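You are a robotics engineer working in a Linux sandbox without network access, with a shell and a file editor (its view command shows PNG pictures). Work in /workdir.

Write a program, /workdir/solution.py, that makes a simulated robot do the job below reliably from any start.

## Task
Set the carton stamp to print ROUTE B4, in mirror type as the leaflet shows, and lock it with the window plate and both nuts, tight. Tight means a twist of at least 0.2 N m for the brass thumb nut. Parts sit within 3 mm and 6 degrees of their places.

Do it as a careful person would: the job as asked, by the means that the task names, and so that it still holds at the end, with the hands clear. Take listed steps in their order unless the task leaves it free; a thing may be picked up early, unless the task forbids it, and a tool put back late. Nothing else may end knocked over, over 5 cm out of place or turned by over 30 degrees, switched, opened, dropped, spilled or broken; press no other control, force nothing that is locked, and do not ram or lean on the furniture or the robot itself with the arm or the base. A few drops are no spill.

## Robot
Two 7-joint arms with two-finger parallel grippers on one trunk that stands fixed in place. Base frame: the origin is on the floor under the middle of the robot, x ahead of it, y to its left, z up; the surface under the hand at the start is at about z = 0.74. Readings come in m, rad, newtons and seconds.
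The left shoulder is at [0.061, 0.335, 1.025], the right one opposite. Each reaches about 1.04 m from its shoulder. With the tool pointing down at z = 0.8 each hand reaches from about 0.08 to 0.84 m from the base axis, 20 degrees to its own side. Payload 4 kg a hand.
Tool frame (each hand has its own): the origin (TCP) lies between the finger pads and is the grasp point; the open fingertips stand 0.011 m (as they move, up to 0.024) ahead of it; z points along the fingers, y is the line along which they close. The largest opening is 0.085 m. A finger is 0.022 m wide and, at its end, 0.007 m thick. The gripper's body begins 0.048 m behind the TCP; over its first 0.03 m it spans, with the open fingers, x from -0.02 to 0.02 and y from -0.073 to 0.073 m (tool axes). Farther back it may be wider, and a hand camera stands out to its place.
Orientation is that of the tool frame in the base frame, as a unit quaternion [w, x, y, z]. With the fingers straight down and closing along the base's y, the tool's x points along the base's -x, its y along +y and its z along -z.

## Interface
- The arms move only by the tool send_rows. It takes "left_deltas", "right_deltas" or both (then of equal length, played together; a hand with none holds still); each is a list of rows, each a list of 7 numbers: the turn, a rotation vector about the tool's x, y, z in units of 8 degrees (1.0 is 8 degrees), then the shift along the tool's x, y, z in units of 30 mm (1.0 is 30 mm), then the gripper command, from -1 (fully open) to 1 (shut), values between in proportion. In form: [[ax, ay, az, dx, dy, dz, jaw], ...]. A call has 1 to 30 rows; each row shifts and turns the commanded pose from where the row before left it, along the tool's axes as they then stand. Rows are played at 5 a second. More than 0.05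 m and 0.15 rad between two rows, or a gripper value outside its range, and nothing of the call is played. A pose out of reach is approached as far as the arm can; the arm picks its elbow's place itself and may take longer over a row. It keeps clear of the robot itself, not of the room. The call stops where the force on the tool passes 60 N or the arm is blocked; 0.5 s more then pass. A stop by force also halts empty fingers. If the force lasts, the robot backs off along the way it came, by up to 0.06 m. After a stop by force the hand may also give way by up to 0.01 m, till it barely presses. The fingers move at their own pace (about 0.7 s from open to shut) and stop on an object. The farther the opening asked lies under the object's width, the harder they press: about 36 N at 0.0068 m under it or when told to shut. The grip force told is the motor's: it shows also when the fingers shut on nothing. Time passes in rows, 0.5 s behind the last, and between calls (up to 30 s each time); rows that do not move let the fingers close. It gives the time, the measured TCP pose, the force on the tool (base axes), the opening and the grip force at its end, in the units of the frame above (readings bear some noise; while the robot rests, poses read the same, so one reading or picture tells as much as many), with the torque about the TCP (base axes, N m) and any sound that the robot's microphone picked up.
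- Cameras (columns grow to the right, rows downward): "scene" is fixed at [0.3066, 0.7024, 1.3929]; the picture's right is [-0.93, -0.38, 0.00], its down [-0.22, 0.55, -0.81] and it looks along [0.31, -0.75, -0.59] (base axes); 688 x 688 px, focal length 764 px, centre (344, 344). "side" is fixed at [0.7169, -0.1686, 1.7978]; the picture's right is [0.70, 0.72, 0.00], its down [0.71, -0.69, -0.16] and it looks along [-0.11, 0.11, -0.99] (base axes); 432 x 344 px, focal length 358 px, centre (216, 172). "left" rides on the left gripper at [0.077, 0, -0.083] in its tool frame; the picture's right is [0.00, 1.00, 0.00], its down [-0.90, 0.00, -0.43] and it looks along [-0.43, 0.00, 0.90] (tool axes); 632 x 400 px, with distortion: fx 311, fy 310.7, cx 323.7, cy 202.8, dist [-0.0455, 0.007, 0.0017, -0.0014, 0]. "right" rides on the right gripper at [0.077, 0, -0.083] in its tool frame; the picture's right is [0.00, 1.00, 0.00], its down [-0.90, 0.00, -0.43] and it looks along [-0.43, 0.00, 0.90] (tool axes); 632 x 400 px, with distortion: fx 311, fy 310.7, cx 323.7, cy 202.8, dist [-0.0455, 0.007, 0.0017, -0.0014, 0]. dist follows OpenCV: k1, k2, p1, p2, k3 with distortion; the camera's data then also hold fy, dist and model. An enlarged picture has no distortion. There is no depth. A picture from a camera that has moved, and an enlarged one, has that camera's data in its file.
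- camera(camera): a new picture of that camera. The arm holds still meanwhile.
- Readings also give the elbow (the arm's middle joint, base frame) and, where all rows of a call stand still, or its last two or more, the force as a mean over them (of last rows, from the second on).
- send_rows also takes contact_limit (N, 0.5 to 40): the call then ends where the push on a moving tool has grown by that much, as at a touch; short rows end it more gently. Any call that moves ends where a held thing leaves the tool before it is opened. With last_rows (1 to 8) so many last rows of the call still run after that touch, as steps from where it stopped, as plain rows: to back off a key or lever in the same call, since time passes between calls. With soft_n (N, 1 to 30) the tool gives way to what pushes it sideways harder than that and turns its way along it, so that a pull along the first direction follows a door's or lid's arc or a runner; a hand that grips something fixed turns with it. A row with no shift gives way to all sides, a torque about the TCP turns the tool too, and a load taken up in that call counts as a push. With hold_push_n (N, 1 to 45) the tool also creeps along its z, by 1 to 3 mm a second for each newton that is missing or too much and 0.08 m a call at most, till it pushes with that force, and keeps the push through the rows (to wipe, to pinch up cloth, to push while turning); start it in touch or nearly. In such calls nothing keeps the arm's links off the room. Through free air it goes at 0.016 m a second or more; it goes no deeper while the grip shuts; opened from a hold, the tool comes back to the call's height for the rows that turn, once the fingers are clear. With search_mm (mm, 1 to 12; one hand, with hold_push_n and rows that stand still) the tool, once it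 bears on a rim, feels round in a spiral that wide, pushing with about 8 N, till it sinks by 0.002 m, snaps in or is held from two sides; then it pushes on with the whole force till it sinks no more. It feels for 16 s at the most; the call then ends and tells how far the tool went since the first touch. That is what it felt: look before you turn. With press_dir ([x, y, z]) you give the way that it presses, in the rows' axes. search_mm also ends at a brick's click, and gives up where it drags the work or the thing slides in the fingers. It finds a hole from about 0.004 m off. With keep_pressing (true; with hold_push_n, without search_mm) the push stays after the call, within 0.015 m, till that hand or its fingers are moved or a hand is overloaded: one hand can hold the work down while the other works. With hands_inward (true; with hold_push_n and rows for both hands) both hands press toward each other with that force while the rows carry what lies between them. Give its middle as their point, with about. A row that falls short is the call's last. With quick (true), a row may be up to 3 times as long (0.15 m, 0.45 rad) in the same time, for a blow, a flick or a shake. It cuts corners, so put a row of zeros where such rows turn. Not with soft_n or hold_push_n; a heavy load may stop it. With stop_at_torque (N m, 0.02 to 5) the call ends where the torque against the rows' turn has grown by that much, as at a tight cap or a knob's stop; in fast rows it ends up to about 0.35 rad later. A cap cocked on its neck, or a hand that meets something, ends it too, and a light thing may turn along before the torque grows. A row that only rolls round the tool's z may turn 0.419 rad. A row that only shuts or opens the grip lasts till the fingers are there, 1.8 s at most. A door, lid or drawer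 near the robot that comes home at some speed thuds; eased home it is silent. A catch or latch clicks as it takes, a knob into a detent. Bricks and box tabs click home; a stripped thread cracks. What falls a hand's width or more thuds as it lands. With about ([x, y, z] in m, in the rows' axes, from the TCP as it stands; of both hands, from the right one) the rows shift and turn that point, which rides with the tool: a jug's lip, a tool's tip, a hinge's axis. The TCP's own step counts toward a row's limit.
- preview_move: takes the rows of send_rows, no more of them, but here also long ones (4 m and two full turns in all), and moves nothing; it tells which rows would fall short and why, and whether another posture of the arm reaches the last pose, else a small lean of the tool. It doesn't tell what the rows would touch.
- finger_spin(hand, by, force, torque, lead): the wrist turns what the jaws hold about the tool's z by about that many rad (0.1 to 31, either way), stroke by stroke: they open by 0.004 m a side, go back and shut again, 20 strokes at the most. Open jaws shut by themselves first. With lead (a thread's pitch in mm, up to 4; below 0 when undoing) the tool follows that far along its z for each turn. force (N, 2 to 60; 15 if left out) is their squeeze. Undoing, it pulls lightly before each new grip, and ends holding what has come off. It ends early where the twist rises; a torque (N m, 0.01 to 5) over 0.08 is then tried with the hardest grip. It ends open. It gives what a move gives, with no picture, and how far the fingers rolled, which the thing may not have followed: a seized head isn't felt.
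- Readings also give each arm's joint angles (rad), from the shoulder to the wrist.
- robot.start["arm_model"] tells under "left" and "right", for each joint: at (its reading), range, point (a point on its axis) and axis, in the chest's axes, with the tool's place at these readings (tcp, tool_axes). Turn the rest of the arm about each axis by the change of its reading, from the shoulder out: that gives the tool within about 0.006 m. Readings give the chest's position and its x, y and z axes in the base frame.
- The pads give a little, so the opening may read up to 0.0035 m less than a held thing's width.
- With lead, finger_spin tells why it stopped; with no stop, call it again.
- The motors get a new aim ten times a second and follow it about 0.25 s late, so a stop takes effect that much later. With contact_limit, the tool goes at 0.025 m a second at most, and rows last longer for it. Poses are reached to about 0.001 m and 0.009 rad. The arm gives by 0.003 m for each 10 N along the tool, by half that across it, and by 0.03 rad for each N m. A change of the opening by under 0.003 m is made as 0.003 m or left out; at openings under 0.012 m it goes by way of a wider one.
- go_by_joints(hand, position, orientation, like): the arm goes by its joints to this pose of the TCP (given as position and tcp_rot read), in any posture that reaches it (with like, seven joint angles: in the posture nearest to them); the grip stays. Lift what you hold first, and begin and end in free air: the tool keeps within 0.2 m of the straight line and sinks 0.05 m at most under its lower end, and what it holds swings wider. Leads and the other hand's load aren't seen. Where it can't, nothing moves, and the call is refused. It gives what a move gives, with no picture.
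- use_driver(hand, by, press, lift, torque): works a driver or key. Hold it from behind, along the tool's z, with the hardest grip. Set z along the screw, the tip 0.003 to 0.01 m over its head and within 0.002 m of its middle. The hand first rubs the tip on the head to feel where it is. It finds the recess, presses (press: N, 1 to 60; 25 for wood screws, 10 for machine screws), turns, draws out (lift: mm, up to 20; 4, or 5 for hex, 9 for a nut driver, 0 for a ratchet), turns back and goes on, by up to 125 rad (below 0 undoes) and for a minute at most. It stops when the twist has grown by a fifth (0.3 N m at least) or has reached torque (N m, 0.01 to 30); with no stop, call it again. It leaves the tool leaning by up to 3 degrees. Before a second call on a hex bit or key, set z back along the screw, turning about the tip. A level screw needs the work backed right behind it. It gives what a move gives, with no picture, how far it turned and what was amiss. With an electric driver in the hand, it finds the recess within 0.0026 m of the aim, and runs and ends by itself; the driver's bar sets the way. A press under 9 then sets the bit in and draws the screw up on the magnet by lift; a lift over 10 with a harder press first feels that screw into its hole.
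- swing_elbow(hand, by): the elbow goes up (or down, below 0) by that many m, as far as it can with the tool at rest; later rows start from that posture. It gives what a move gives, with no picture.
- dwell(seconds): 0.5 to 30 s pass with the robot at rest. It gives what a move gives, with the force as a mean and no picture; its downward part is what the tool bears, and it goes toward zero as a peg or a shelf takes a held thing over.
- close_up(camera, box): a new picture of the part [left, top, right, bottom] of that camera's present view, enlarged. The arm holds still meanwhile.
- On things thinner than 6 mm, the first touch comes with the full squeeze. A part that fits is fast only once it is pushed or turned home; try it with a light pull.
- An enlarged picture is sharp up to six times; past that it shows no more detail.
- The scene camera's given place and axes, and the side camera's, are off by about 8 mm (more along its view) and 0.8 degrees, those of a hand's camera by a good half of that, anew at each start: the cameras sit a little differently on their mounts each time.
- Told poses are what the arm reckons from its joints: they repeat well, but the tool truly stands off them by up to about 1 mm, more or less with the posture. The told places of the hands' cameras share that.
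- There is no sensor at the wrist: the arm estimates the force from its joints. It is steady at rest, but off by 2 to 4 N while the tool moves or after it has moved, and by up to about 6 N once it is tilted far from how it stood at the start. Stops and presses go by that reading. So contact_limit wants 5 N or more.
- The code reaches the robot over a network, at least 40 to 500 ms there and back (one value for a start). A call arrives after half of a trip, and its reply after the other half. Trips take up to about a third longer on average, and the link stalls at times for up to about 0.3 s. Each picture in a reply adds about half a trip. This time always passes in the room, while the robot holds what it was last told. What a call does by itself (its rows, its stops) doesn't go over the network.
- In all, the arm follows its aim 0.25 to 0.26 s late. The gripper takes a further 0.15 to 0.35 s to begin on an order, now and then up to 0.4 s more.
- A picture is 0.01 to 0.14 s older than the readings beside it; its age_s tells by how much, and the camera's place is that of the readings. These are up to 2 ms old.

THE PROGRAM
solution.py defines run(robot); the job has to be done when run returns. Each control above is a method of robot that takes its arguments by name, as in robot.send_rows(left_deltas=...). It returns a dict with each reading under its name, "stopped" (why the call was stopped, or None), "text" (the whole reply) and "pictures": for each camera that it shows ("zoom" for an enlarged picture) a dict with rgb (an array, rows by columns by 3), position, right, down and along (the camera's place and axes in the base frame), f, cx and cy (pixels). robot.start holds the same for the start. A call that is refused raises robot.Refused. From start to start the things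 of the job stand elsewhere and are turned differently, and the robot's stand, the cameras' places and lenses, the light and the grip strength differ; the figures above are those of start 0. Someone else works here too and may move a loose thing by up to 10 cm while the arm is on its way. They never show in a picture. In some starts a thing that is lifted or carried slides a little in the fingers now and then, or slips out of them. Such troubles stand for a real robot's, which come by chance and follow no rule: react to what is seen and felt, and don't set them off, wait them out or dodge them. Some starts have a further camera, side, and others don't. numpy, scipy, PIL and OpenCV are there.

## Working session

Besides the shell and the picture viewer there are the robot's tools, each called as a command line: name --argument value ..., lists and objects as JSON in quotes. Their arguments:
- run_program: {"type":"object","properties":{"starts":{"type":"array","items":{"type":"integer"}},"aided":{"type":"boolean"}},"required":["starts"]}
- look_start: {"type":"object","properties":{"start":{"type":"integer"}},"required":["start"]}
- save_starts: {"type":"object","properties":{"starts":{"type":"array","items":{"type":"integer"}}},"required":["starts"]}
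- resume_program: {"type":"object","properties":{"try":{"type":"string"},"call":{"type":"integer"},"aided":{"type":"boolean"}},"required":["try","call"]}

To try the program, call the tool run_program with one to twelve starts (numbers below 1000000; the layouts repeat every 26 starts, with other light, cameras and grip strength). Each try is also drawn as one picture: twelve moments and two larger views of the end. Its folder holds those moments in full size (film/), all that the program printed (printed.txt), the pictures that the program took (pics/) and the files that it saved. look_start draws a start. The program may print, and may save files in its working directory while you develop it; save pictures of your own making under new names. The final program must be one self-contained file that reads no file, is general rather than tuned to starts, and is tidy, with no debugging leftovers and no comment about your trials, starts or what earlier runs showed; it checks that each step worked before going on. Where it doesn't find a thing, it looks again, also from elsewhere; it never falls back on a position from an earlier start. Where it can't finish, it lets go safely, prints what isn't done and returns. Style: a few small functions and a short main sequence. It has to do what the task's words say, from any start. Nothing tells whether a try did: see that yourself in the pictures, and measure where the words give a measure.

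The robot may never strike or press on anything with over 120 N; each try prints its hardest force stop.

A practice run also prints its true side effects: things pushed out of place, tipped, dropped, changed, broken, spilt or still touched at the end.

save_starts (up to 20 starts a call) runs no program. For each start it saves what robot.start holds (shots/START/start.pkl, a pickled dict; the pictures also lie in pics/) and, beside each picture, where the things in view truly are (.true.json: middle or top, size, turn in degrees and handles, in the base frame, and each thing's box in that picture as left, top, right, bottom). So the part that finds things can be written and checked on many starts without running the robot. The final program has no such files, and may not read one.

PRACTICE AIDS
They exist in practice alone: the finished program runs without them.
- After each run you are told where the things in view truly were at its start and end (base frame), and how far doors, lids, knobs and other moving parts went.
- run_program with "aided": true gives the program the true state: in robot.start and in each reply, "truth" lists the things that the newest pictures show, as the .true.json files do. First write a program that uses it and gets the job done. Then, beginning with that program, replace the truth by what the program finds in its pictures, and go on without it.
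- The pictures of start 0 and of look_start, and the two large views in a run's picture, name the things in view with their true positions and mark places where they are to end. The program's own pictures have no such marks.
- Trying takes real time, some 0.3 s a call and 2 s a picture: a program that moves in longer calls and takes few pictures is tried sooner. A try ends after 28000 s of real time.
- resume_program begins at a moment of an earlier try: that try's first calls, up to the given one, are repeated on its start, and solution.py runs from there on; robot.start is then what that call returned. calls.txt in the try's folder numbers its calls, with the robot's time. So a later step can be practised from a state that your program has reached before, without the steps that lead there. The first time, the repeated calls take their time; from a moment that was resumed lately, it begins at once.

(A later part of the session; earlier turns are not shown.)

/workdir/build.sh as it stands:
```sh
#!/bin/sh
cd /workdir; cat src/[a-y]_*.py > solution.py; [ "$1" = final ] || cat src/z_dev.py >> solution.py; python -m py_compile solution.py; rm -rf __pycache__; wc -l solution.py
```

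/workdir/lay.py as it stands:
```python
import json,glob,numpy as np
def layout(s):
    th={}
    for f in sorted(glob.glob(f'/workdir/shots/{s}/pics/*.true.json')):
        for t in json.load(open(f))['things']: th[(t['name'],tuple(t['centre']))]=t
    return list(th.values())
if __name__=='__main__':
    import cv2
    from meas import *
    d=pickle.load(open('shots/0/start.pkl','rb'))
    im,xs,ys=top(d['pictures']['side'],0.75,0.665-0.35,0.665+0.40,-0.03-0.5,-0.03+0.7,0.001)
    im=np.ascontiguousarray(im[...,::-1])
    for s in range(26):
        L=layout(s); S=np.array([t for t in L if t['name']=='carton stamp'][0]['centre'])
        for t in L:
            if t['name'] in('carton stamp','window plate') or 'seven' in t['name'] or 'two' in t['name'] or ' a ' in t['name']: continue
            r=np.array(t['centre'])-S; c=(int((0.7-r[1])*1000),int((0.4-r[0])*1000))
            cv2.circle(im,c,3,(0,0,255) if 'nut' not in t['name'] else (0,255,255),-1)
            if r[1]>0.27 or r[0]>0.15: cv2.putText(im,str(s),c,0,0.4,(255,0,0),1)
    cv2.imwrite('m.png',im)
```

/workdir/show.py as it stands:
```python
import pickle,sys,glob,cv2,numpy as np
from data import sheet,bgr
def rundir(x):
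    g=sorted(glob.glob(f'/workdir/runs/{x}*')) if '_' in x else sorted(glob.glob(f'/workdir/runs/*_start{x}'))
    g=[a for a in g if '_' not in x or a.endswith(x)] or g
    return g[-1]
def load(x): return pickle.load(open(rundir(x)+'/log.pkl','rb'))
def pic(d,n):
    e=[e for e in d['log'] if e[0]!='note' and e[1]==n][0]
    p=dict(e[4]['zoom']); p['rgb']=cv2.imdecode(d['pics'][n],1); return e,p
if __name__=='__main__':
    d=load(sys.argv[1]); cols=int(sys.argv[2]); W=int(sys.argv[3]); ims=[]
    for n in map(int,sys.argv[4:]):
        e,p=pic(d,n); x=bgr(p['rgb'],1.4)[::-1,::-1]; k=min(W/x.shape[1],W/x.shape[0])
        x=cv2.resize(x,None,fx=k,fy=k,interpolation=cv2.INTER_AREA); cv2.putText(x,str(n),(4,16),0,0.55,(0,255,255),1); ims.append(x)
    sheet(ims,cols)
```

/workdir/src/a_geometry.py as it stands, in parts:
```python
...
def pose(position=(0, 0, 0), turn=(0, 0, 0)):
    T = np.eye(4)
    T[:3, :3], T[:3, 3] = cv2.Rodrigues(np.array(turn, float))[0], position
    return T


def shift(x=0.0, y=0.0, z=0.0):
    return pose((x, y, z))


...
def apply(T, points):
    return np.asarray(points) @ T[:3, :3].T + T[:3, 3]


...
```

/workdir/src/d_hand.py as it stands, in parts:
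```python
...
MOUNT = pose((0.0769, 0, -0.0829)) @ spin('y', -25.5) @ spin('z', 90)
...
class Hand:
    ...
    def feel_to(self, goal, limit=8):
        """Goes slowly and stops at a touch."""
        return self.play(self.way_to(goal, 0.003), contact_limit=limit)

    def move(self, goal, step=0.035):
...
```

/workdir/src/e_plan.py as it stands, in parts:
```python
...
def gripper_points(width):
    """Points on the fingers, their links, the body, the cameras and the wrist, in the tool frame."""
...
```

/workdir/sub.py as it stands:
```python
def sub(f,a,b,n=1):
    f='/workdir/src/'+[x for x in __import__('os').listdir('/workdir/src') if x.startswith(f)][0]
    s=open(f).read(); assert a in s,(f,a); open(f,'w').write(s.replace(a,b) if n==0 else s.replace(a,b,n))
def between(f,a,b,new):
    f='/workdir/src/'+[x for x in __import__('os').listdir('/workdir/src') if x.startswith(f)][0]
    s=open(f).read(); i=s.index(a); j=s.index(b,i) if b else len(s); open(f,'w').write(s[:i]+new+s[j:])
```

```bash
cd /workdir; cat src/f_job.py src/z_dev.py
```

```text
# ---------------------------------------------------------------- looking about

SURVEY = [((0.67, 0.17, 1.06), 25), ((0.53, 0.10, 1.04), 15)]
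FURTHER_SURVEY = [((0.62, 0.02, 1.04), 25), ((0.72, 0.30, 1.04), 30), ((0.50, 0.30, 1.02), 10)]
CALIBRATION = [((0, 0.03, 0.08), 270, 0), ((0, 0.07, 0.16), 180, 20), ((0, -0.05, 0.10), 180, 15),
               ((0, 0.0, 0.07), 90, 0), ((-0.01, -0.025, 0.16), 90, -10), ((-0.02, 0.04, 0.08), 30, 0)]
FIND = {'block': find_block, 'nut': find_nut}


class Scout:
    """Moves the hands' cameras about and keeps the bench up to date."""

    def __init__(self, robot):
        self.bench, self.hands = Bench(), [Hand(robot, 'left'), Hand(robot, 'right')]

    def go(self, hand, T, opening=0.085):
        """Takes an empty hand there, with the other one out of the way."""
        self.hands[hand is self.hands[0]].park()
        if gap(hand.at, T)[0] > 0.01:
            hand.rise()
        hand.grip(opening)
        hand.travel(T)

    def overviews(self, hands, *rounds):
        for poses, hand in itertools.product(rounds, hands):
            for position, tilt in poses:
                self.go(hand, tool(np.multiply(position, (1, hand.side, 1)), 180, tilt))
                yield hand, hand.look()

    def viewpoints(self, point, back, height=TRAVEL_HEIGHT):
        """Hands and poses, so far back from a point, from which it can be seen."""
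        solids, options = self.bench.solids(self.bench.stamp), []
        for hand, yaw in itertools.product(self.hands, range(0, 360, 30)):
            T = hand.lean(shift(*point[:2]) @ spin('z', yaw) @ tool((-back, 0, height)))
            clear = clearances(apply(T, gripper_points(0.085)), solids).min() > 0.02
            if clear and hand.reaches(T) and self.bench.in_sight(point, (T @ MOUNT)[:3, 3]):
                options.append((hand, T))
        return options

    def measure_stamp(self, hand):
        """Each arm measures the stamp for itself, and on it the mount of its camera."""
        for _, view in self.overviews([hand], SURVEY, FURTHER_SURVEY):
            score, stamp = find_stamp(view, shift(0.65, 0, STAMP_TOP) @ spin('z', -90), 0.3, range(-40, 41, 4))
            if score > 0.7:
                hand.white, views = hand.white * np.median(view.rgb.reshape(-1, 3), 0), []
                for offset, yaw, tilt in CALIBRATION:
                    hand.move(tool(stamp[:3, 3] + np.multiply(offset, (1, hand.side, 1)), yaw * hand.side, tilt))
                    views.append(hand.look(stamp[:3, 3], 0.11))
                if measured := calibrate(views, stamp):
                    hand.stamp, hand.correction = measured
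                    return hand.stamp
        raise Failed('the stamp is not in sight')

    def get_ready(self):
        bench = self.bench
        for hand in self.hands:
            bench.stamp = self.measure_stamp(hand)
            for _, view in self.overviews([hand], SURVEY):
                score, leaflet = find_leaflet(view, hand.stamp)
                if score > bench.leaflet_score:
                    bench.leaflet_score, bench.leaflet = score, leaflet
                near = hand.stamp @ shift(z=PLATE_REST - STAMP_TOP)
                if bench.rest is None and (plate := find_plate(view, near, 0.3, range(-45, 46, 3))):
                    bench.rest = plate.pose
                    bench.note(plate)
                self.scan(hand, view)

    def scan(self, hand, view):
        """Notes the blocks and nuts that stand in a view and are not known yet, each from an enlarged picture."""
        bench = self.bench
        for kind, find in FIND.items():
            for point in spots(view, kind):
                new = all(norm(point[:2] - thing.pose[:2, 3]) > 0.012 for thing in bench.things)
                if new and bench.in_sight(point + 0.006 * UP, view.pose[:3, 3]):
                    if thing := find(hand.look(point), point):
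                        bench.note(thing)

    def inspect(self, point, kind):
        """Makes out from three sides how a stray thing lies, and notes it."""
        half, height = (0.2, 1.04) if kind == 'plate' else (0.04, TRAVEL_HEIGHT)
        triples = itertools.combinations(self.viewpoints(point + 0.01 * UP, 0.09, height), 3)
        triples, views = [triple for triple in triples if triple[0][0] is triple[2][0]], []
        for hand, T in max(triples, key=spread, default=()):
            self.go(hand, T)
            views.append(hand.look(point, half + 0.015))
        thing = views and find_stray([self.bench.portrait(view, point, half, kind) for view in views], kind, point)
        if thing and slant(thing.pose).round() in {'block': [0], 'nut': [0, 180]}.get(kind, []):
            thing = next(filter(None, (FIND[kind](view, thing.pose[:3, 3]) for view in views)), None)
        if thing:
            self.bench.note(thing)

    def locate(self, name, goal):
        """The thing of this name that is nearest to the goal, or a fallen block that may be it."""
        bench, kind, inspected = self.bench, kind_of(name), []
        hands = self.hands[::-1] if bench.trail and bench.trail[-1][1] < 0 else self.hands
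        looks = ((*look, radius) for radius in (0.35, 0.8) for look in self.overviews(hands, SURVEY, FURTHER_SURVEY))
        strays = []
        while not (known := bench.named(name) or bench.named(kind)):
            if strays:
                point = strays.pop()
                if all(norm(point - other) > 0.02 for other in inspected):
                    inspected.append(point)
                    self.inspect(point, kind)
            elif look := next(looks, None):
                hand, view, radius = look
                self.scan(hand, view)
                strays = bench.strays(view, kind, radius)
                note('strays', name, strays)
            else:
                raise Failed(f'{name} is not in sight')
        return min(known, key=lambda thing: gap(thing.pose, goal)[0])

    def find_front(self, block):
        """An O looks the same upside down; only its front bears a label."""
        options = []
        for face in (block.pose, block.pose @ spin('z', 180)):
            label = apply(face, (0, -0.012, 0.018))
            options += [(unit((T @ MOUNT)[:3, 3] - label) @ face[:3, 1] + T[2, 2], hand, T, face)
                        for hand, T in self.viewpoints(label, 0.04)]
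        for _, hand, T, face in sorted(options, key=lambda option: option[0])[:5]:
            self.go(hand, T)
            block.pose = face
            if not self.look_again(hand, block):
                return
            contrast = label_contrast(hand.look(block.middle), block.pose)
            note('label', contrast)
            if not 0.2 < contrast < 0.35:
                block.pose, block.front_known = block.pose @ spin('z', 180 * (contrast < 0.3)), True
                return
        raise Failed('the label of the O cannot be made out')

    def look_again(self, hand, thing):
        """Tells whether the thing is still where it was, and brings its pose up to date."""
        view = hand.look()
        if thing.kind == 'plate':
            seen = find_plate(view, thing.pose, 0.02, range(-10, 11, 2))
        else:
            seen = FIND[thing.kind](hand.look(thing.middle), thing.pose[:3, 3], 0.6)
        there = False
        if seen and seen.name == thing.name:
            turns = {'nut': range(360), 'O': (0, 180)}.get(thing.name, [0])
            now = min((seen.pose @ spin('z', turn) for turn in turns), key=lambda T: gap(T, thing.pose)[1])
            note('seen', thing.name, gap(now, thing.pose))
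            thing.pose, there = now, gap(now, thing.pose)[1] < 15
        if not there:
            note('gone', thing.name)
            self.bench.miss(thing)
        self.scan(hand, view)
        return there


def spread(viewpoints):
    return min(gap(A, B)[1] for (_, A), (_, B) in itertools.combinations(viewpoints, 2))


# ---------------------------------------------------------------- handling

PECKS = sorted(grid(ruler(0.002, 0.001), ruler(0.002, 0.001)).reshape(-1, 3), key=norm)[:21]


def lower(load, rim, pecks=PECKS):
    """Lowers the held thing to its goal; where it meets the rim above that, it tries again a little aside."""
    hand, target = load.hand, load.goal @ inv(load.inside)
    # The thing may have slid down between the fingers, and fingers that reach below it land first.
    slack, tips = 0.0065, apply(target, gripper_points(load.grasp.width))[:, 2].min()
    if load.goal[2, 3] > STAMP_TOP:
        slack += np.clip(STAMP_TOP - tips, 0, 0.012)
    hand.travel(shift(z=rim + 0.012) @ target)
    for index, peck in enumerate(pecks):
        target = load.goal @ pose(peck) @ inv(load.inside)
        if index:
            hand.move(shift(z=rim + 0.008) @ target, 0.01)
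        hand.feel_to(shift(z=-0.014) @ target)
        height = hand.at[2, 3] - target[2, 3]
        note('touch', peck[:2] * 1000, (hand.at - target)[:3, 3] * 1000, slack * 1000)
        if height < -0.006:
            break
        if height < slack:
            return
    raise Failed(f'{load.thing.name} does not go into its place')


def set_down(load):
    hand, target = load.hand, load.goal @ inv(load.inside)
    hand.travel(shift(z=0.02) @ target)
    hand.feel_to(shift(z=-0.01) @ target)
    hand.release()


def over_stud(load, height):
    return pose((*load.goal[:2, 3], STAMP_TOP + height), rotvec(load.goal @ load.grasp.holding))


class Job(Scout):
    """The steps of the job."""

    def __init__(self, robot):
        super().__init__(robot)
        self.spare = {}

    def pick(self, thing, places):
        """One try at taking a thing; gives the load, or None if the plan has to be made anew."""
        bench = self.bench
        if thing.name == 'O' and not thing.front_known:
            return self.find_front(thing)
        goal = places(self.hands[0])[0]
        if thing.kind == 'nut' and norm(apply(inv(goal), thing.middle)[:2]) < 0.007:
            # It may have caught the thread, so it is not pulled off but turned where it is.
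            thing.pose, thing.fallen = goal, False
            return bench.plan(self.hands, thing, places)
        load = bench.plan(self.hands, thing, places)
        hand, grasp, hover = load.hand, load.grasp, shift(z=0.11)
        self.go(hand, eased(hover @ thing.pose @ grasp.closing, 0.3), grasp.opening)
        there = thing.fallen or self.look_again(hand, thing)
        load.origin, target = thing.pose, thing.pose @ grasp.closing
        bench.tried.append(target)
        if not there or bench.pose_cost(hand, target, grasp, bench.solids(hand.stamp, thing)) == np.inf:
            note('no longer fits', there)
            return None
        hand.move(hover @ target)
        hand.move(shift(z=0.04) @ target, 0.02)
        if not hand.feel_to(target, 10):
            hand.move(shift(z=0.0007) @ hand.at)
        if hand.at[2, 3] < target[2, 3] + 0.003:
            hand.grip(0)
        note('gripped', thing.name, hand.width, (hand.at - target)[:3, 3] * 1000)
        if abs(hand.width - grasp.width + 0.0005) > (0.002 if load.final else 0.005):
            hand.release()
            bench.miss(thing)
            return None
        # The pads centre and square the thing; along them it stays as it stood.
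        off = inv(hand.at) @ target
        load.inside = pose(off[:3, 3] * (1, 0, 1), rotvec(off) * (0, 1, 0)) @ load.inside
        hand.load = load
        return load

    def bring(self, name, places, put):
        """Fetches a thing and has put() set it into one of its places; starts over where that goes wrong."""
        patience, reason = 20, f'{name} could not be taken'
        while patience > 0:
            load = None
            try:
                load = self.pick(self.locate(name, places(self.hands[0])[0]), places)
                if load and load.final:
                    put(load)
                    load.thing.placed, self.bench.tried = True, []
                    return load
                if load:
                    set_down(load)
                    load.thing.pose = load.goal
                    if load.thing.fallen:
                        self.bench.miss(load.thing)
            except Lost:
                note('LOST', name, load.hand.at[:3, 3])
                self.spare = self.spare or {spare.name: spare.pose for spare in self.bench.things
                                            if spare.name in set(GLYPHS) - set(TEXT)}
                self.bench.miss(load.thing, (load.hand.at if load.hand.load else load.goal)[:3, 3])
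                load.hand.release()
            except Failed as trouble:
                note('FAILED', str(trouble))
                patience, reason = patience - 4, trouble
                self.let_go()
            patience -= 1
        raise Failed(reason)

    def let_go(self):
        """Puts what is held back where it was taken, or else straight down, and lifts the hands."""
        for hand in self.hands:
            if load := hand.load:
                load.goal = load.thing.pose = load.origin
                self.bench.miss(load.thing)
                with contextlib.suppress(Lost):
                    try:
                        set_down(load)
                    except Failed:
                        hand.feel_to(shift(z=TABLE - hand.at[2, 3]) @ hand.at)
                self.bench.trail.append(hand.at[:3, 3])
            hand.release()

    def feel_height(self, hand, T, opening):
        """How far above the origin of the tool pose T the fingertips meet something."""
        target = T @ shift(z=-fingertip(opening))
        self.go(hand, shift(z=0.025) @ target, opening)
        hand.feel_to(shift(z=-0.006) @ target)
        height = hand.at[2, 3] - target[2, 3]
        hand.rise()
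        note('height', height * 1000)
        return height

    def set_type(self, index):
        def put(load):
            lower(load, POCKET_DEPTH)
            load.hand.release()
            top = load.goal @ shift(z=0.0348)
            for hand, T in [(load.hand, load.hand.aim)] + self.viewpoints(top[:3, 3] + 0.004 * UP, 0.0)[::4]:
                self.go(hand, T)
                view = hand.look(top[:3, 3])
                score, name, seen = match(view, top, FACES, 0.0005, orange, 0.003, (0, 180))
                note('set', score, name, gap(seen, top))
                if score > 0.6 and name == TEXT[index] and (name == 'O' or gap(seen, top)[1] < 90):
                    load.thing.pose = load.goal
                    return
            raise Lost

        self.bring(TEXT[index], lambda hand: [hand.stamp @ shift((3 - index) * POCKET_PITCH, 0, -POCKET_DEPTH)], put)

    def lay_plate(self):
        def put(load):
            # The fingertips land on the stamp first; from there the studs guide the plate down.
            lower(load, 0.024)
            load.hand.release()
            load.thing.pose = load.goal
            options = [(hand, hand.stamp @ shift(z=NUT_SEAT) @ spin('z', yaw) @ DOWN)
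                       for hand in self.hands for yaw in (0, 180)]
            hand, T = min(options, key=lambda option: option[0].strain(option[1]))
            if not any(abs(self.feel_height(hand, T, 0.028)) < 0.0035 for _ in range(2)):
                raise Lost

        self.bring('plate', lambda hand: [hand.stamp @ shift(z=PLATE_SEAT)], put)

    def turn_nut(self, load, *how):
        """Turns the nut on a stud. Just above the plate, the fingers have it at any height."""
        hand, target = load.hand, over_stud(load, NUT_SEAT + 0.0045 + fingertip(0.0255))
        self.go(hand, shift(z=0.025) @ target, 0.037)
        hand.feel_to(target)
        return hand.spin(*how)

    def nut_height(self, load):
        """How far a nut stands above its seat."""
        return self.feel_height(load.hand, over_stud(load, NUT_SEAT + 0.013), 0)

    def run_down(self, load):
        """Sets a nut on its stud and turns it till it meets the plate; takes it off again if it does not."""
        hand = load.hand
        try:
            if hand.load:
                lower(load, 0, PECKS[:1])
                hand.spin(12.5, SNUG)
        except Lost:
            # Lost right over the stud, it may have landed on it.
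            if norm((hand.at - load.goal)[:2, 3]) > 0.01:
                raise
            hand.release()
        for attempt in range(7):
            twist = self.turn_nut(load, 12.5, SNUG)
            if hand.width < 0.023:
                raise Lost
            if (twist or attempt > 3) and self.nut_height(load) < 0.002:
                load.thing.pose = shift(z=NUT_SEAT - STUD_TOP) @ load.goal
                return
        for _ in range(5):
            self.turn_nut(load, -12.5, 1, 60)
            if hand.jaw == 1:
                hand.load = load
                break
        raise Failed('a nut does not run down its stud')

    def start_nut(self, side):
        def studs(hand):
            return [hand.stamp @ shift(STUD_X * side, 0, STUD_TOP) @ spin('z', yaw) for yaw in range(0, 360, 30)]

        return self.bring('nut', studs, self.run_down)

    def tighten(self, load):
        """Turns a nut till the twist is felt, or till the hardest grip has slipped round it for two turns."""
        felt = any(self.turn_nut(load, 7, TIGHT, 60) > 0.3 for _ in range(2))
        return felt or load.hand.width > 0.023

    def lock(self):
        """One nut alone would tip the plate, so the first is eased off till the second is down too."""
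        first = self.start_nut(1)
        self.turn_nut(first, -5.5, 1)
        second = self.start_nut(-1)
        for tries_left in (2, 1, 0):
            tight = [self.tighten(load) for load in (second, first, second, first)]
            heights = [self.nut_height(load) for load in (first, second)]
            if all(tight[2:]) and max(heights) < 0.0022:
                return
            if max(heights) >= 0.0022 and tries_left:
                first, second = (first, second) if heights[0] < heights[1] else (second, first)
                self.turn_nut(first, -8, 1, 60)
        raise Failed('the nuts do not come tight with the plate level')

    def tidy_up(self):
        """Puts back any spare type that a falling thing has knocked."""
        for name, home in self.spare.items():
            for thing in self.bench.named(name):
                self.bench.miss(thing)
            distance, angle = gap(self.locate(name, home).pose, home)
            if distance > 0.03 or angle > 20:
                self.bring(name, lambda hand: [home], set_down)


def run(robot):
    job = Job(robot)
    steps = {'finding the stamp and the parts': job.get_ready}
    steps.update({f'setting the {name}': functools.partial(job.set_type, index) for index, name in enumerate(TEXT)})
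    steps.update({'laying the plate': job.lay_plate, 'tightening the nuts': job.lock, 'tidying up': job.tidy_up})
    try:
        for step in list(steps):
            steps[step]()
            del steps[step]
        print('The stamp is set to ROUTE B4 and locked.')
    except (Failed, robot.Refused) as trouble:
        print(f'Stopped: {trouble}. Not done: {", ".join(steps)}.')
    for hand in job.hands:
        with contextlib.suppress(Failed, robot.Refused):
            job.let_go()
            hand.park()


import pickle, traceback, time as _time
_LOG = []
_F = open('dev.txt', 'w')
_R = {'t': 0, 'n': 0, 'truth': None}
def _fmt(x):
    if isinstance(x, (float, np.floating)): return '%.4g' % x
    if isinstance(x, np.ndarray): return np.array2string(x, precision=3 if abs(x).max() < 1 and len(x) == 3 and x[2] > 0.7 else 1, suppress_small=True)
    if isinstance(x, (tuple, list)): return '(' + ' '.join(map(_fmt, x)) + ')'
    return str(x).replace('stopped in ', '')[:90]
def note(*a):
    _F.write('#%d t%.0f ' % (_R['n'], _R['t']) + ' '.join(map(_fmt, a)) + '\n'); _F.flush()
    _LOG.append(('note', _R['n'], a))
class _Spy:
    def __init__(self, robot): self._r = robot; self.start = robot.start; self.Refused = robot.Refused
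    def __getattr__(self, name):
        f = getattr(self._r, name)
        def g(**k):
            r = f(**k); _R['n'] += 1; _R['t'] = r.get('t', _R['t'])
            _LOG.append((name, _R['n'], {a: b for a, b in k.items()}, {a: b for a, b in r.items() if a != 'pictures'}, {c: {a: b for a, b in p.items() if a != 'rgb'} for c, p in r.get('pictures', {}).items()}))
            if 'pictures' in r and 'zoom' in r['pictures']: _PICS[_R['n']] = cv2.imencode('.png', r['pictures']['zoom']['rgb'])[1]
            s = r.get('stopped')
            if s and 'changed by as much' not in s and 'sank' not in s and 'twist' not in s: note('STOP', name, s)
            return r
        return g
_PICS = {}
DROP = {}
SKIP = ()
_play = Hand.play
_D = {'rng': None, 'load': None, 'left': None, 'done': {}}
def _dropping(self, way, **options):
    load = self.load
    if load is not None and DROP and not options and load.final and self.aim[2, 3] + way[-1][2, 3] > 1.68:
        name = load.thing.name
        if _D['load'] is not load:
            _D['load'], _D['left'] = load, None
            if _D['done'].get(name, 0) < DROP.get(name, 0):
                _D['done'][name] = _D['done'].get(name, 0) + 1
                _D['left'] = _D['rng'].integers(3, 10 + max(int(gap(load.origin, load.goal)[0] / 0.035), int(gap(load.origin, load.goal)[1] / 7)))
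        if _D['left'] is not None:
            if _D['left'] < len(way) or way[-1][2, 3] < self.aim[2, 3] - 0.01:
                k = max(1, min(int(_D['left']), len(way) - 1)); _D['left'] = None; self.load = None
                _play(self, way[:k]); self.jaw = 1 - 2 * (self.width + 0.012) / 0.085; _play(self, (way[k:] + way[-1:] * 4)[:4]); self.jaw = 1
                note('INJECTED', name); raise Lost
            _D['left'] -= len(way)
    return _play(self, way, **options)
Hand.play = _dropping
ONSTUD = False
_spin = Hand.spin
def _spinning(self, by, torque, force=15):
    if ONSTUD and self.load:
        _D['stud'] = _D.get('stud', 0) + 1
        if _D['stud'] <= 2: note('INJECTED on stud'); raise Lost
    return _spin(self, by, torque, force)
Hand.spin = _spinning
_run = run
_Job = Job
class Job(_Job):
    def __init__(self, robot):
        _Job.__init__(self, robot); _R['job'] = self
        for name in SKIP: setattr(self, name, lambda *a: None)
def run(robot):
    _D['rng'] = np.random.default_rng(int(abs(robot.start['left_position'][0]) * 1e6))
    try:
        _run(_Spy(robot))
    except Exception:
        note('CRASH'); _F.write(traceback.format_exc()); _F.flush(); print(traceback.format_exc()[-300:])
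    finally:
        j = _R['job']
        pickle.dump(dict(log=_LOG, pics=_PICS, cal={h.name: (h.white, h.correction, h.stamp) for h in j.hands}), open('log.pkl', 'wb'))
```

```bash
cd /workdir; nproc; cat t20.py | head -20; time python p1.py $(seq 0 25)
```

```text
2
import builtins; builtins.note=lambda *a: print(*a)
import os,sys
src=''.join(open('/workdir/src/'+f).read() for f in sorted(os.listdir('/workdir/src')) if f[0]<'z'); exec(src)
from show import load,pic
def view(d,n):
    e,p=pic(d,n); h=e[2]['camera']; w,c,s=d['cal'][h][:3]; return View(p,w,c)
0 Tl4/6 Er5/18 pr4/14 z11/1 6s
1 U>r7/12 Tl3/6 4>r7/6 pl8/22 z15/1 nr3/0 14s
2 Rl4/6 Or7/0 pl3/12 z11/3 7s
3 R>l6/0 Or3/18 Bl3/30 pr3/12 z11/3 8s
4 Or4/18 Tl3/6 4>r6/0 pl8/22 z15/1 nr4/0 nl9/0 11s
5 4r3/12 pl4/18 z11/3 7s
6 Ur4/18 pr3/12 z11/3 7s
7 Or3/0 Ur3/6 Tl3/18 4r4/18 pr11/28 z15/1 10s
8 Rl3/18 Ul4/18 Tl3/12 Er4/12 pl3/12 z11/3 6s
9 R>l8/18 Or3/6 Ur5/18 pr3/12 z11/3 8s
10 O>r11/0 Ur4/18 T>l8/6 Er5/12 pl4/18 z11/3 15s
11 E>r11/24 Bl3/0 pl3/11 z11/5 6s
12 T>l14/30 4r3/12 pl4/18 z11/3 8s
13 Bl3/0 4r5/12 pl4/18 z11/3 7s
14 Ul6/0 pr4/14 z11/1 7s
15 4>r7/12 pl4/18 z11/3 8s
16 Tl3/6 El3/6 4l3/24 pl3/12 z11/3 7s
17 O>l7/6 4>r7/12 pl8/22 z15/1 nr4/0 13s
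18 Or4/6 Ur4/12 Tl5/12 Bl3/6 pl4/18 z11/3 6s
19 Er3/0 B>l8/18 4r3/12 pl4/14 z11/1 7s
20 Ur5/18 T>l7/0 Er4/18 Bl3/6 pl3/11 z11/5 10s
21 Er3/12 Bl4/0 pr3/12 z11/3 7s
22 U>r6/0 E>r10/0 Bl5/0 4r5/12 pl4/18 z11/3 11s
23 Rl4/12 T>r8/0 4r3/0 pr4/14 z11/1 9s
24 Er4/0 4>r13/24 pl4/18 z11/3 n>r6/0 8s
25 R>l8/18 Ur3/6 4r4/18 pr4/14 z11/1 8s
real	3m42.946s
user	3m34.669s
sys	0m0.456s
```

```bash
cd /workdir; ls runs | tail -15; cat calls.py; grep -n "" runs/028_start2024/dev.txt | sed -n 1,200p | awk -F'#' '{split($2,a," "); if (a[1]>=205 && a[1]<=245) print}' | cut -c1-200; python calls.py 028_start2024 224 234
```

```text
026_start111
027_start106
027_start118
028_start2003
028_start2005
028_start2006
028_start2007
028_start2013
028_start2019
028_start2020
028_start2021
028_start2023
028_start2024
028_start2025
028_start2027
import sys
from show import *
d=load(sys.argv[1]); a,b=int(sys.argv[2]),int(sys.argv[3])
np.set_printoptions(precision=3,suppress=True,linewidth=200)
for e in d['log']:
    if e[0]!='note' and a<=e[1]<=b and e[0]!='close_up':
        k=e[2]; h='left' if 'left_deltas' in k or k.get('hand')=='left' else 'right'; r=e[3]
        rows=k.get(h+'_deltas',[])
        print(e[1],e[0],h,len(rows),'L',np.array(r['left_position']),'R',np.array(r['right_position']),'w %.3f'%r[h+'_grip_width'],'F',np.round(r[h+'_ft_force']),'q',np.round(r[h+'_joint angles'],1),(r.get('stopped') or '')[:60])
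        if len(sys.argv)>4: print('   ',r['text'][:int(sys.argv[4])].replace('\n',' '))
43:#208 t419 seen B (0.0006687 0.117)
44:#212 t429 gripped B 0.0199 [-0.5 -0.3  0.3]
45:#214 t434 STOP send_rows row 7 (left hand): the held thing left the tool; the commanded pose is now the measured on
46:#214 t434 LOST B [0.692 0.225 0.93 ]
47:#218 t441 strays B ([0.762 0.558 0.748] [0.698 0.298 0.748])
48:#224 t459 stray block 0.9827 [0.7   0.299 0.753] 100.8
49:#224 t459 fallen block 1.563 [0.7   0.299 0.754] 104
50:#224 t459 plan block left False 28.73 0.018 42 0 [0.7   0.299 0.754]
51:#231 t503 STOP send_rows row 2 (left hand): the arm was blocked (hand on something outside); the commanded pose is 
52:#231 t503 FAILED the left hand did not get where it was sent (row 2 (left hand): the arm was blocked (hand 
53:#233 t507 plan block left False 33.31 0.036 49.51 90 [0.7   0.299 0.754]
54:#240 t552 gripped block 0.0365 [-0.1  0.3 -0.2]
55:#242 t556 STOP send_rows row 5 (left hand): the held thing left the tool; the commanded pose is now the measured on
56:#242 t556 LOST B [0.669 0.263 0.93 ]
225 send_rows left 3 L [0.698 0.389 0.93 ] R [ 0.421 -0.391  0.98 ] w 0.035 F [ 2.  0. -2.] q [ 0.   0.9  0.4  0.8 -0.3  1.4 -1.3] 
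226 send_rows left 6 L [0.707 0.322 0.93 ] R [ 0.421 -0.391  0.98 ] w 0.035 F [ 1.  2. -1.] q [-0.1  1.   0.2  0.6 -0.4  1.6 -1.2] 
227 send_rows left 4 L [0.706 0.321 0.881] R [ 0.421 -0.391  0.98 ] w 0.035 F [-0.  3. -2.] q [-0.1  1.   0.2  0.7 -0.5  1.5 -1.1] 
228 send_rows left 5 L [0.706 0.321 0.881] R [ 0.421 -0.391  0.98 ] w 0.035 F [-1.  1.  1.] q [-0.3  1.3  0.   0.4 -0.7  1.8 -1.1] 
229 send_rows left 5 L [0.713 0.325 0.823] R [ 0.421 -0.391  0.98 ] w 0.035 F [-1.  1. 16.] q [-0.2  1.3  0.1  0.5 -0.7  1.7 -1. ] 
230 send_rows left 2 L [0.712 0.325 0.824] R [ 0.42  -0.391  0.98 ] w 0.035 F [-2.  3. 29.] q [-0.2  1.3  0.1  0.5 -0.7  1.7 -1. ] 
231 send_rows left 2 L [0.72  0.329 0.823] R [ 0.421 -0.391  0.98 ] w 0.035 F [ 1.  2. -2.] q [-0.2  1.3  0.1  0.5 -0.6  1.7 -1. ] stopped in row 2 (left hand): the arm was blocked (hand on s
232 send_rows left 7 L [0.72  0.329 0.931] R [ 0.421 -0.391  0.98 ] w 0.035 F [-0.  1. -1.] q [-0.3  1.3  0.   0.2 -0.7  1.9 -1.2] 
233 send_rows left 2 L [0.72  0.329 0.931] R [ 0.421 -0.391  0.98 ] w 0.035 F [ 1.  2. -0.] q [-0.3  1.2  0.1  0.3 -0.7  1.8 -1.2] 
234 send_rows left 3 L [0.72  0.329 0.93 ] R [ 0.421 -0.391  0.98 ] w 0.049 F [ 1.  2. -1.] q [-0.3  1.2  0.1  0.3 -0.7  1.8 -1.2] 
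```

```bash
cd /workdir; cat > t50.py <<'E'
from t20 import *
d=load('028_start2024')
np.set_printoptions(precision=3,suppress=True,linewidth=200)
for e in d['log']:
    if e[0]=='send_rows' and e[1] in (228,229,230):
        r=e[3]; w,x,y,z=r['left_tcp_rot']; T=pose(r['left_position'],Rotation.from_quat([x,y,z,w]).as_rotvec())
        print(e[1],T[:3], r['left_ft_force'], r['left_torque'], r['left_elbow'])
        F=np.array(r['left_ft_force']); M=np.array(r['left_torque']); print('lever',np.cross(F,M)/F.dot(F))
        P=apply(T,gripper_points(0.031)); print('lowest',P[P[:,2].argsort()[:3]]); print('cam',(T@MOUNT)[:3,3])
tr=[e for e in d['log'] if e[0]!='note' and e[3].get('truth')]
seen={}
for e in tr:
    if e[1]<230:
        for t in e[3]['truth']: seen[t['name']]=t
for k,t in seen.items(): print(k,{a:b for a,b in t.items() if a in('centre','yaw','size','foot_top_z')})
print(d['cal']['left'][2])
E
python t50.py; ls runs/028_start2024
```

```text
228 [[ 0.16   0.976 -0.147  0.706]
 [ 0.724 -0.218 -0.654  0.321]
 [-0.671 -0.002 -0.742  0.881]] [-0.6, 0.7, 0.7] [0.13, -0.02, 0.2] [0.4492, 0.4419, 1.138]
lever [ 0.115  0.157 -0.059]
lowest [[0.727 0.309 0.856]
 [0.727 0.309 0.856]
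 [0.725 0.309 0.856]]
cam [0.731 0.431 0.891]
229 [[ 0.19   0.976 -0.11   0.713]
 [ 0.767 -0.217 -0.604  0.325]
 [-0.613  0.03  -0.789  0.823]] [-0.9, 0.6, 15.9] [2.25, -0.75, 0.26] [0.4521, 0.4331, 1.1381]
lever [ 0.048  0.142 -0.003]
lowest [[0.69  0.324 0.797]
 [0.69  0.324 0.797]
 [0.692 0.324 0.797]]
cam [0.737 0.434 0.841]
230 [[ 0.188  0.975 -0.118  0.712]
 [ 0.762 -0.221 -0.609  0.325]
 [-0.62   0.025 -0.784  0.824]] [-1.9, 2.6, 28.8] [3.86, -1.58, 0.45] [0.4521, 0.4351, 1.136]
lever [ 0.056  0.133 -0.008]
lowest [[0.688 0.324 0.798]
 [0.688 0.324 0.798]
 [0.69  0.324 0.798]]
cam [0.736 0.434 0.841]
letter r block {'centre': [0.665, -0.043, 0.832], 'size': [0.018, 0.03, 0.036], 'yaw': -90.0, 'foot_top_z': [0.814, 0.85]}
letter o block {'centre': [0.665, -0.021, 0.832], 'size': [0.018, 0.03, 0.036], 'yaw': -90.0, 'foot_top_z': [0.814, 0.85]}
letter u block {'centre': [0.665, -0.001, 0.832], 'size': [0.018, 0.03, 0.036], 'yaw': -90.0, 'foot_top_z': [0.814, 0.85]}
letter t block {'centre': [0.665, 0.02, 0.832], 'size': [0.018, 0.03, 0.036], 'yaw': -90.0, 'foot_top_z': [0.814, 0.85]}
letter e block {'centre': [0.665, 0.041, 0.832], 'size': [0.018, 0.03, 0.036], 'yaw': -90.0, 'foot_top_z': [0.814, 0.85]}
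letter b block {'centre': [0.7, 0.3, 0.753], 'size': [0.018, 0.03, 0.036], 'yaw': 155.0, 'foot_top_z': [0.734, 0.772]}
figure four block {'centre': [0.693, -0.184, 0.758], 'size': [0.018, 0.03, 0.036], 'yaw': -95.0, 'foot_top_z': [0.74, 0.776]}
window plate {'centre': [0.795, 0.02, 0.757], 'size': [0.256, 0.046, 0.006], 'yaw': -90.0, 'foot_top_z': [0.754, 0.76]}
brass thumb nut {'centre': [0.582, -0.041, 0.746], 'size': [0.026, 0.026, 0.013], 'yaw': -26.0, 'foot_top_z': [0.74, 0.753]}
carton stamp {'centre': [0.665, 0.02, 0.795], 'size': [0.26, 0.052, 0.091], 'yaw': -90.0, 'foot_top_z': [0.749, 0.84]}
figure seven block {'centre': [0.635, -0.24, 0.758], 'size': [0.018, 0.03, 0.036], 'yaw': -95.0, 'foot_top_z': [0.74, 0.776]}
figure two block {'centre': [0.674, 0.217, 0.758], 'size': [0.018, 0.03, 0.036], 'yaw': -103.0, 'foot_top_z': [0.74, 0.776]}
letter a block {'centre': [0.755, 0.22, 0.758], 'size': [0.018, 0.03, 0.036], 'yaw': -88.0, 'foot_top_z': [0.74, 0.776]}
arch post {'centre': [0.771, 0.458, 0.818], 'size': [0.016, 0.016, 0.147], 'yaw': 90.0, 'foot_top_z': [0.744, 0.891]}
leaflet {'centre': [0.945, 0.001, 0.873], 'size': [0.42, 0.193, 0.265], 'yaw': -91.0, 'foot_top_z': [0.74, 1.005]}
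black thumb nut {'centre': [0.633, 0.532, 0.746], 'size': [0.026, 0.026, 0.013], 'yaw': 90.0, 'foot_top_z': [0.74, 0.753]}
arch beam {'centre': [0.697, 0.503, 0.748], 'size': [0.244, 0.032, 0.016], 'yaw': -90.0, 'foot_top_z': [0.74, 0.756]}
scanner head {'centre': [0.77, 0.52, 0.769], 'size': [0.042, 0.042, 0.048], 'yaw': 90.0, 'foot_top_z': [0.745, 0.793]}
end stop {'centre': [0.835, 0.52, 0.773], 'size': [0.02, 0.149, 0.066], 'yaw': 0.0, 'foot_top_z': [0.74, 0.806]}
[[ 0.     1.     0.     0.665]
 [-1.     0.     0.     0.019]
 [ 0.     0.     1.     0.824]
 [ 0.     0.     0.     1.   ]]
calls.txt
dev.txt
film
film.png
log.pkl
pics
printed.txt
solution.py
```

```bash
cd /workdir; python - <<'E'
from sub import *
sub('f',"""        hand.move(shift(z=0.04) @ target, 0.02)
        if not hand.feel_to(target, 10):""","""        if not thing.fallen:
            hand.move(shift(z=0.04) @ target, 0.02)
        if not hand.feel_to(target, 10):""")
E
./build.sh; cat ev.sh dv.sh
```

```text
1466 solution.py
#!/bin/sh
# ev.sh RUNNUMBER: the unusual events of each start
for d in /workdir/runs/$1_*; do echo "== $(basename $d): $(grep -E 'LOST|FAILED|gone|CRASH|INJECTED|no longer|STOP|gripped \w+ 0 ' $d/dev.txt | grep -v 'left the tool' | sed 's/ t[0-9]* / /' | cut -c1-70 | head -${2:-8} | tr '\n' ';')"; done
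#!/bin/sh
# dv.sh RUN [from-pattern]
grep -v -E " set |follow| nut 0\.[0-9]+ [01]| label " /workdir/runs/$1/dev.txt | sed -n "/${2:-.}/,\$p" | cut -c1-${3:-130}
```

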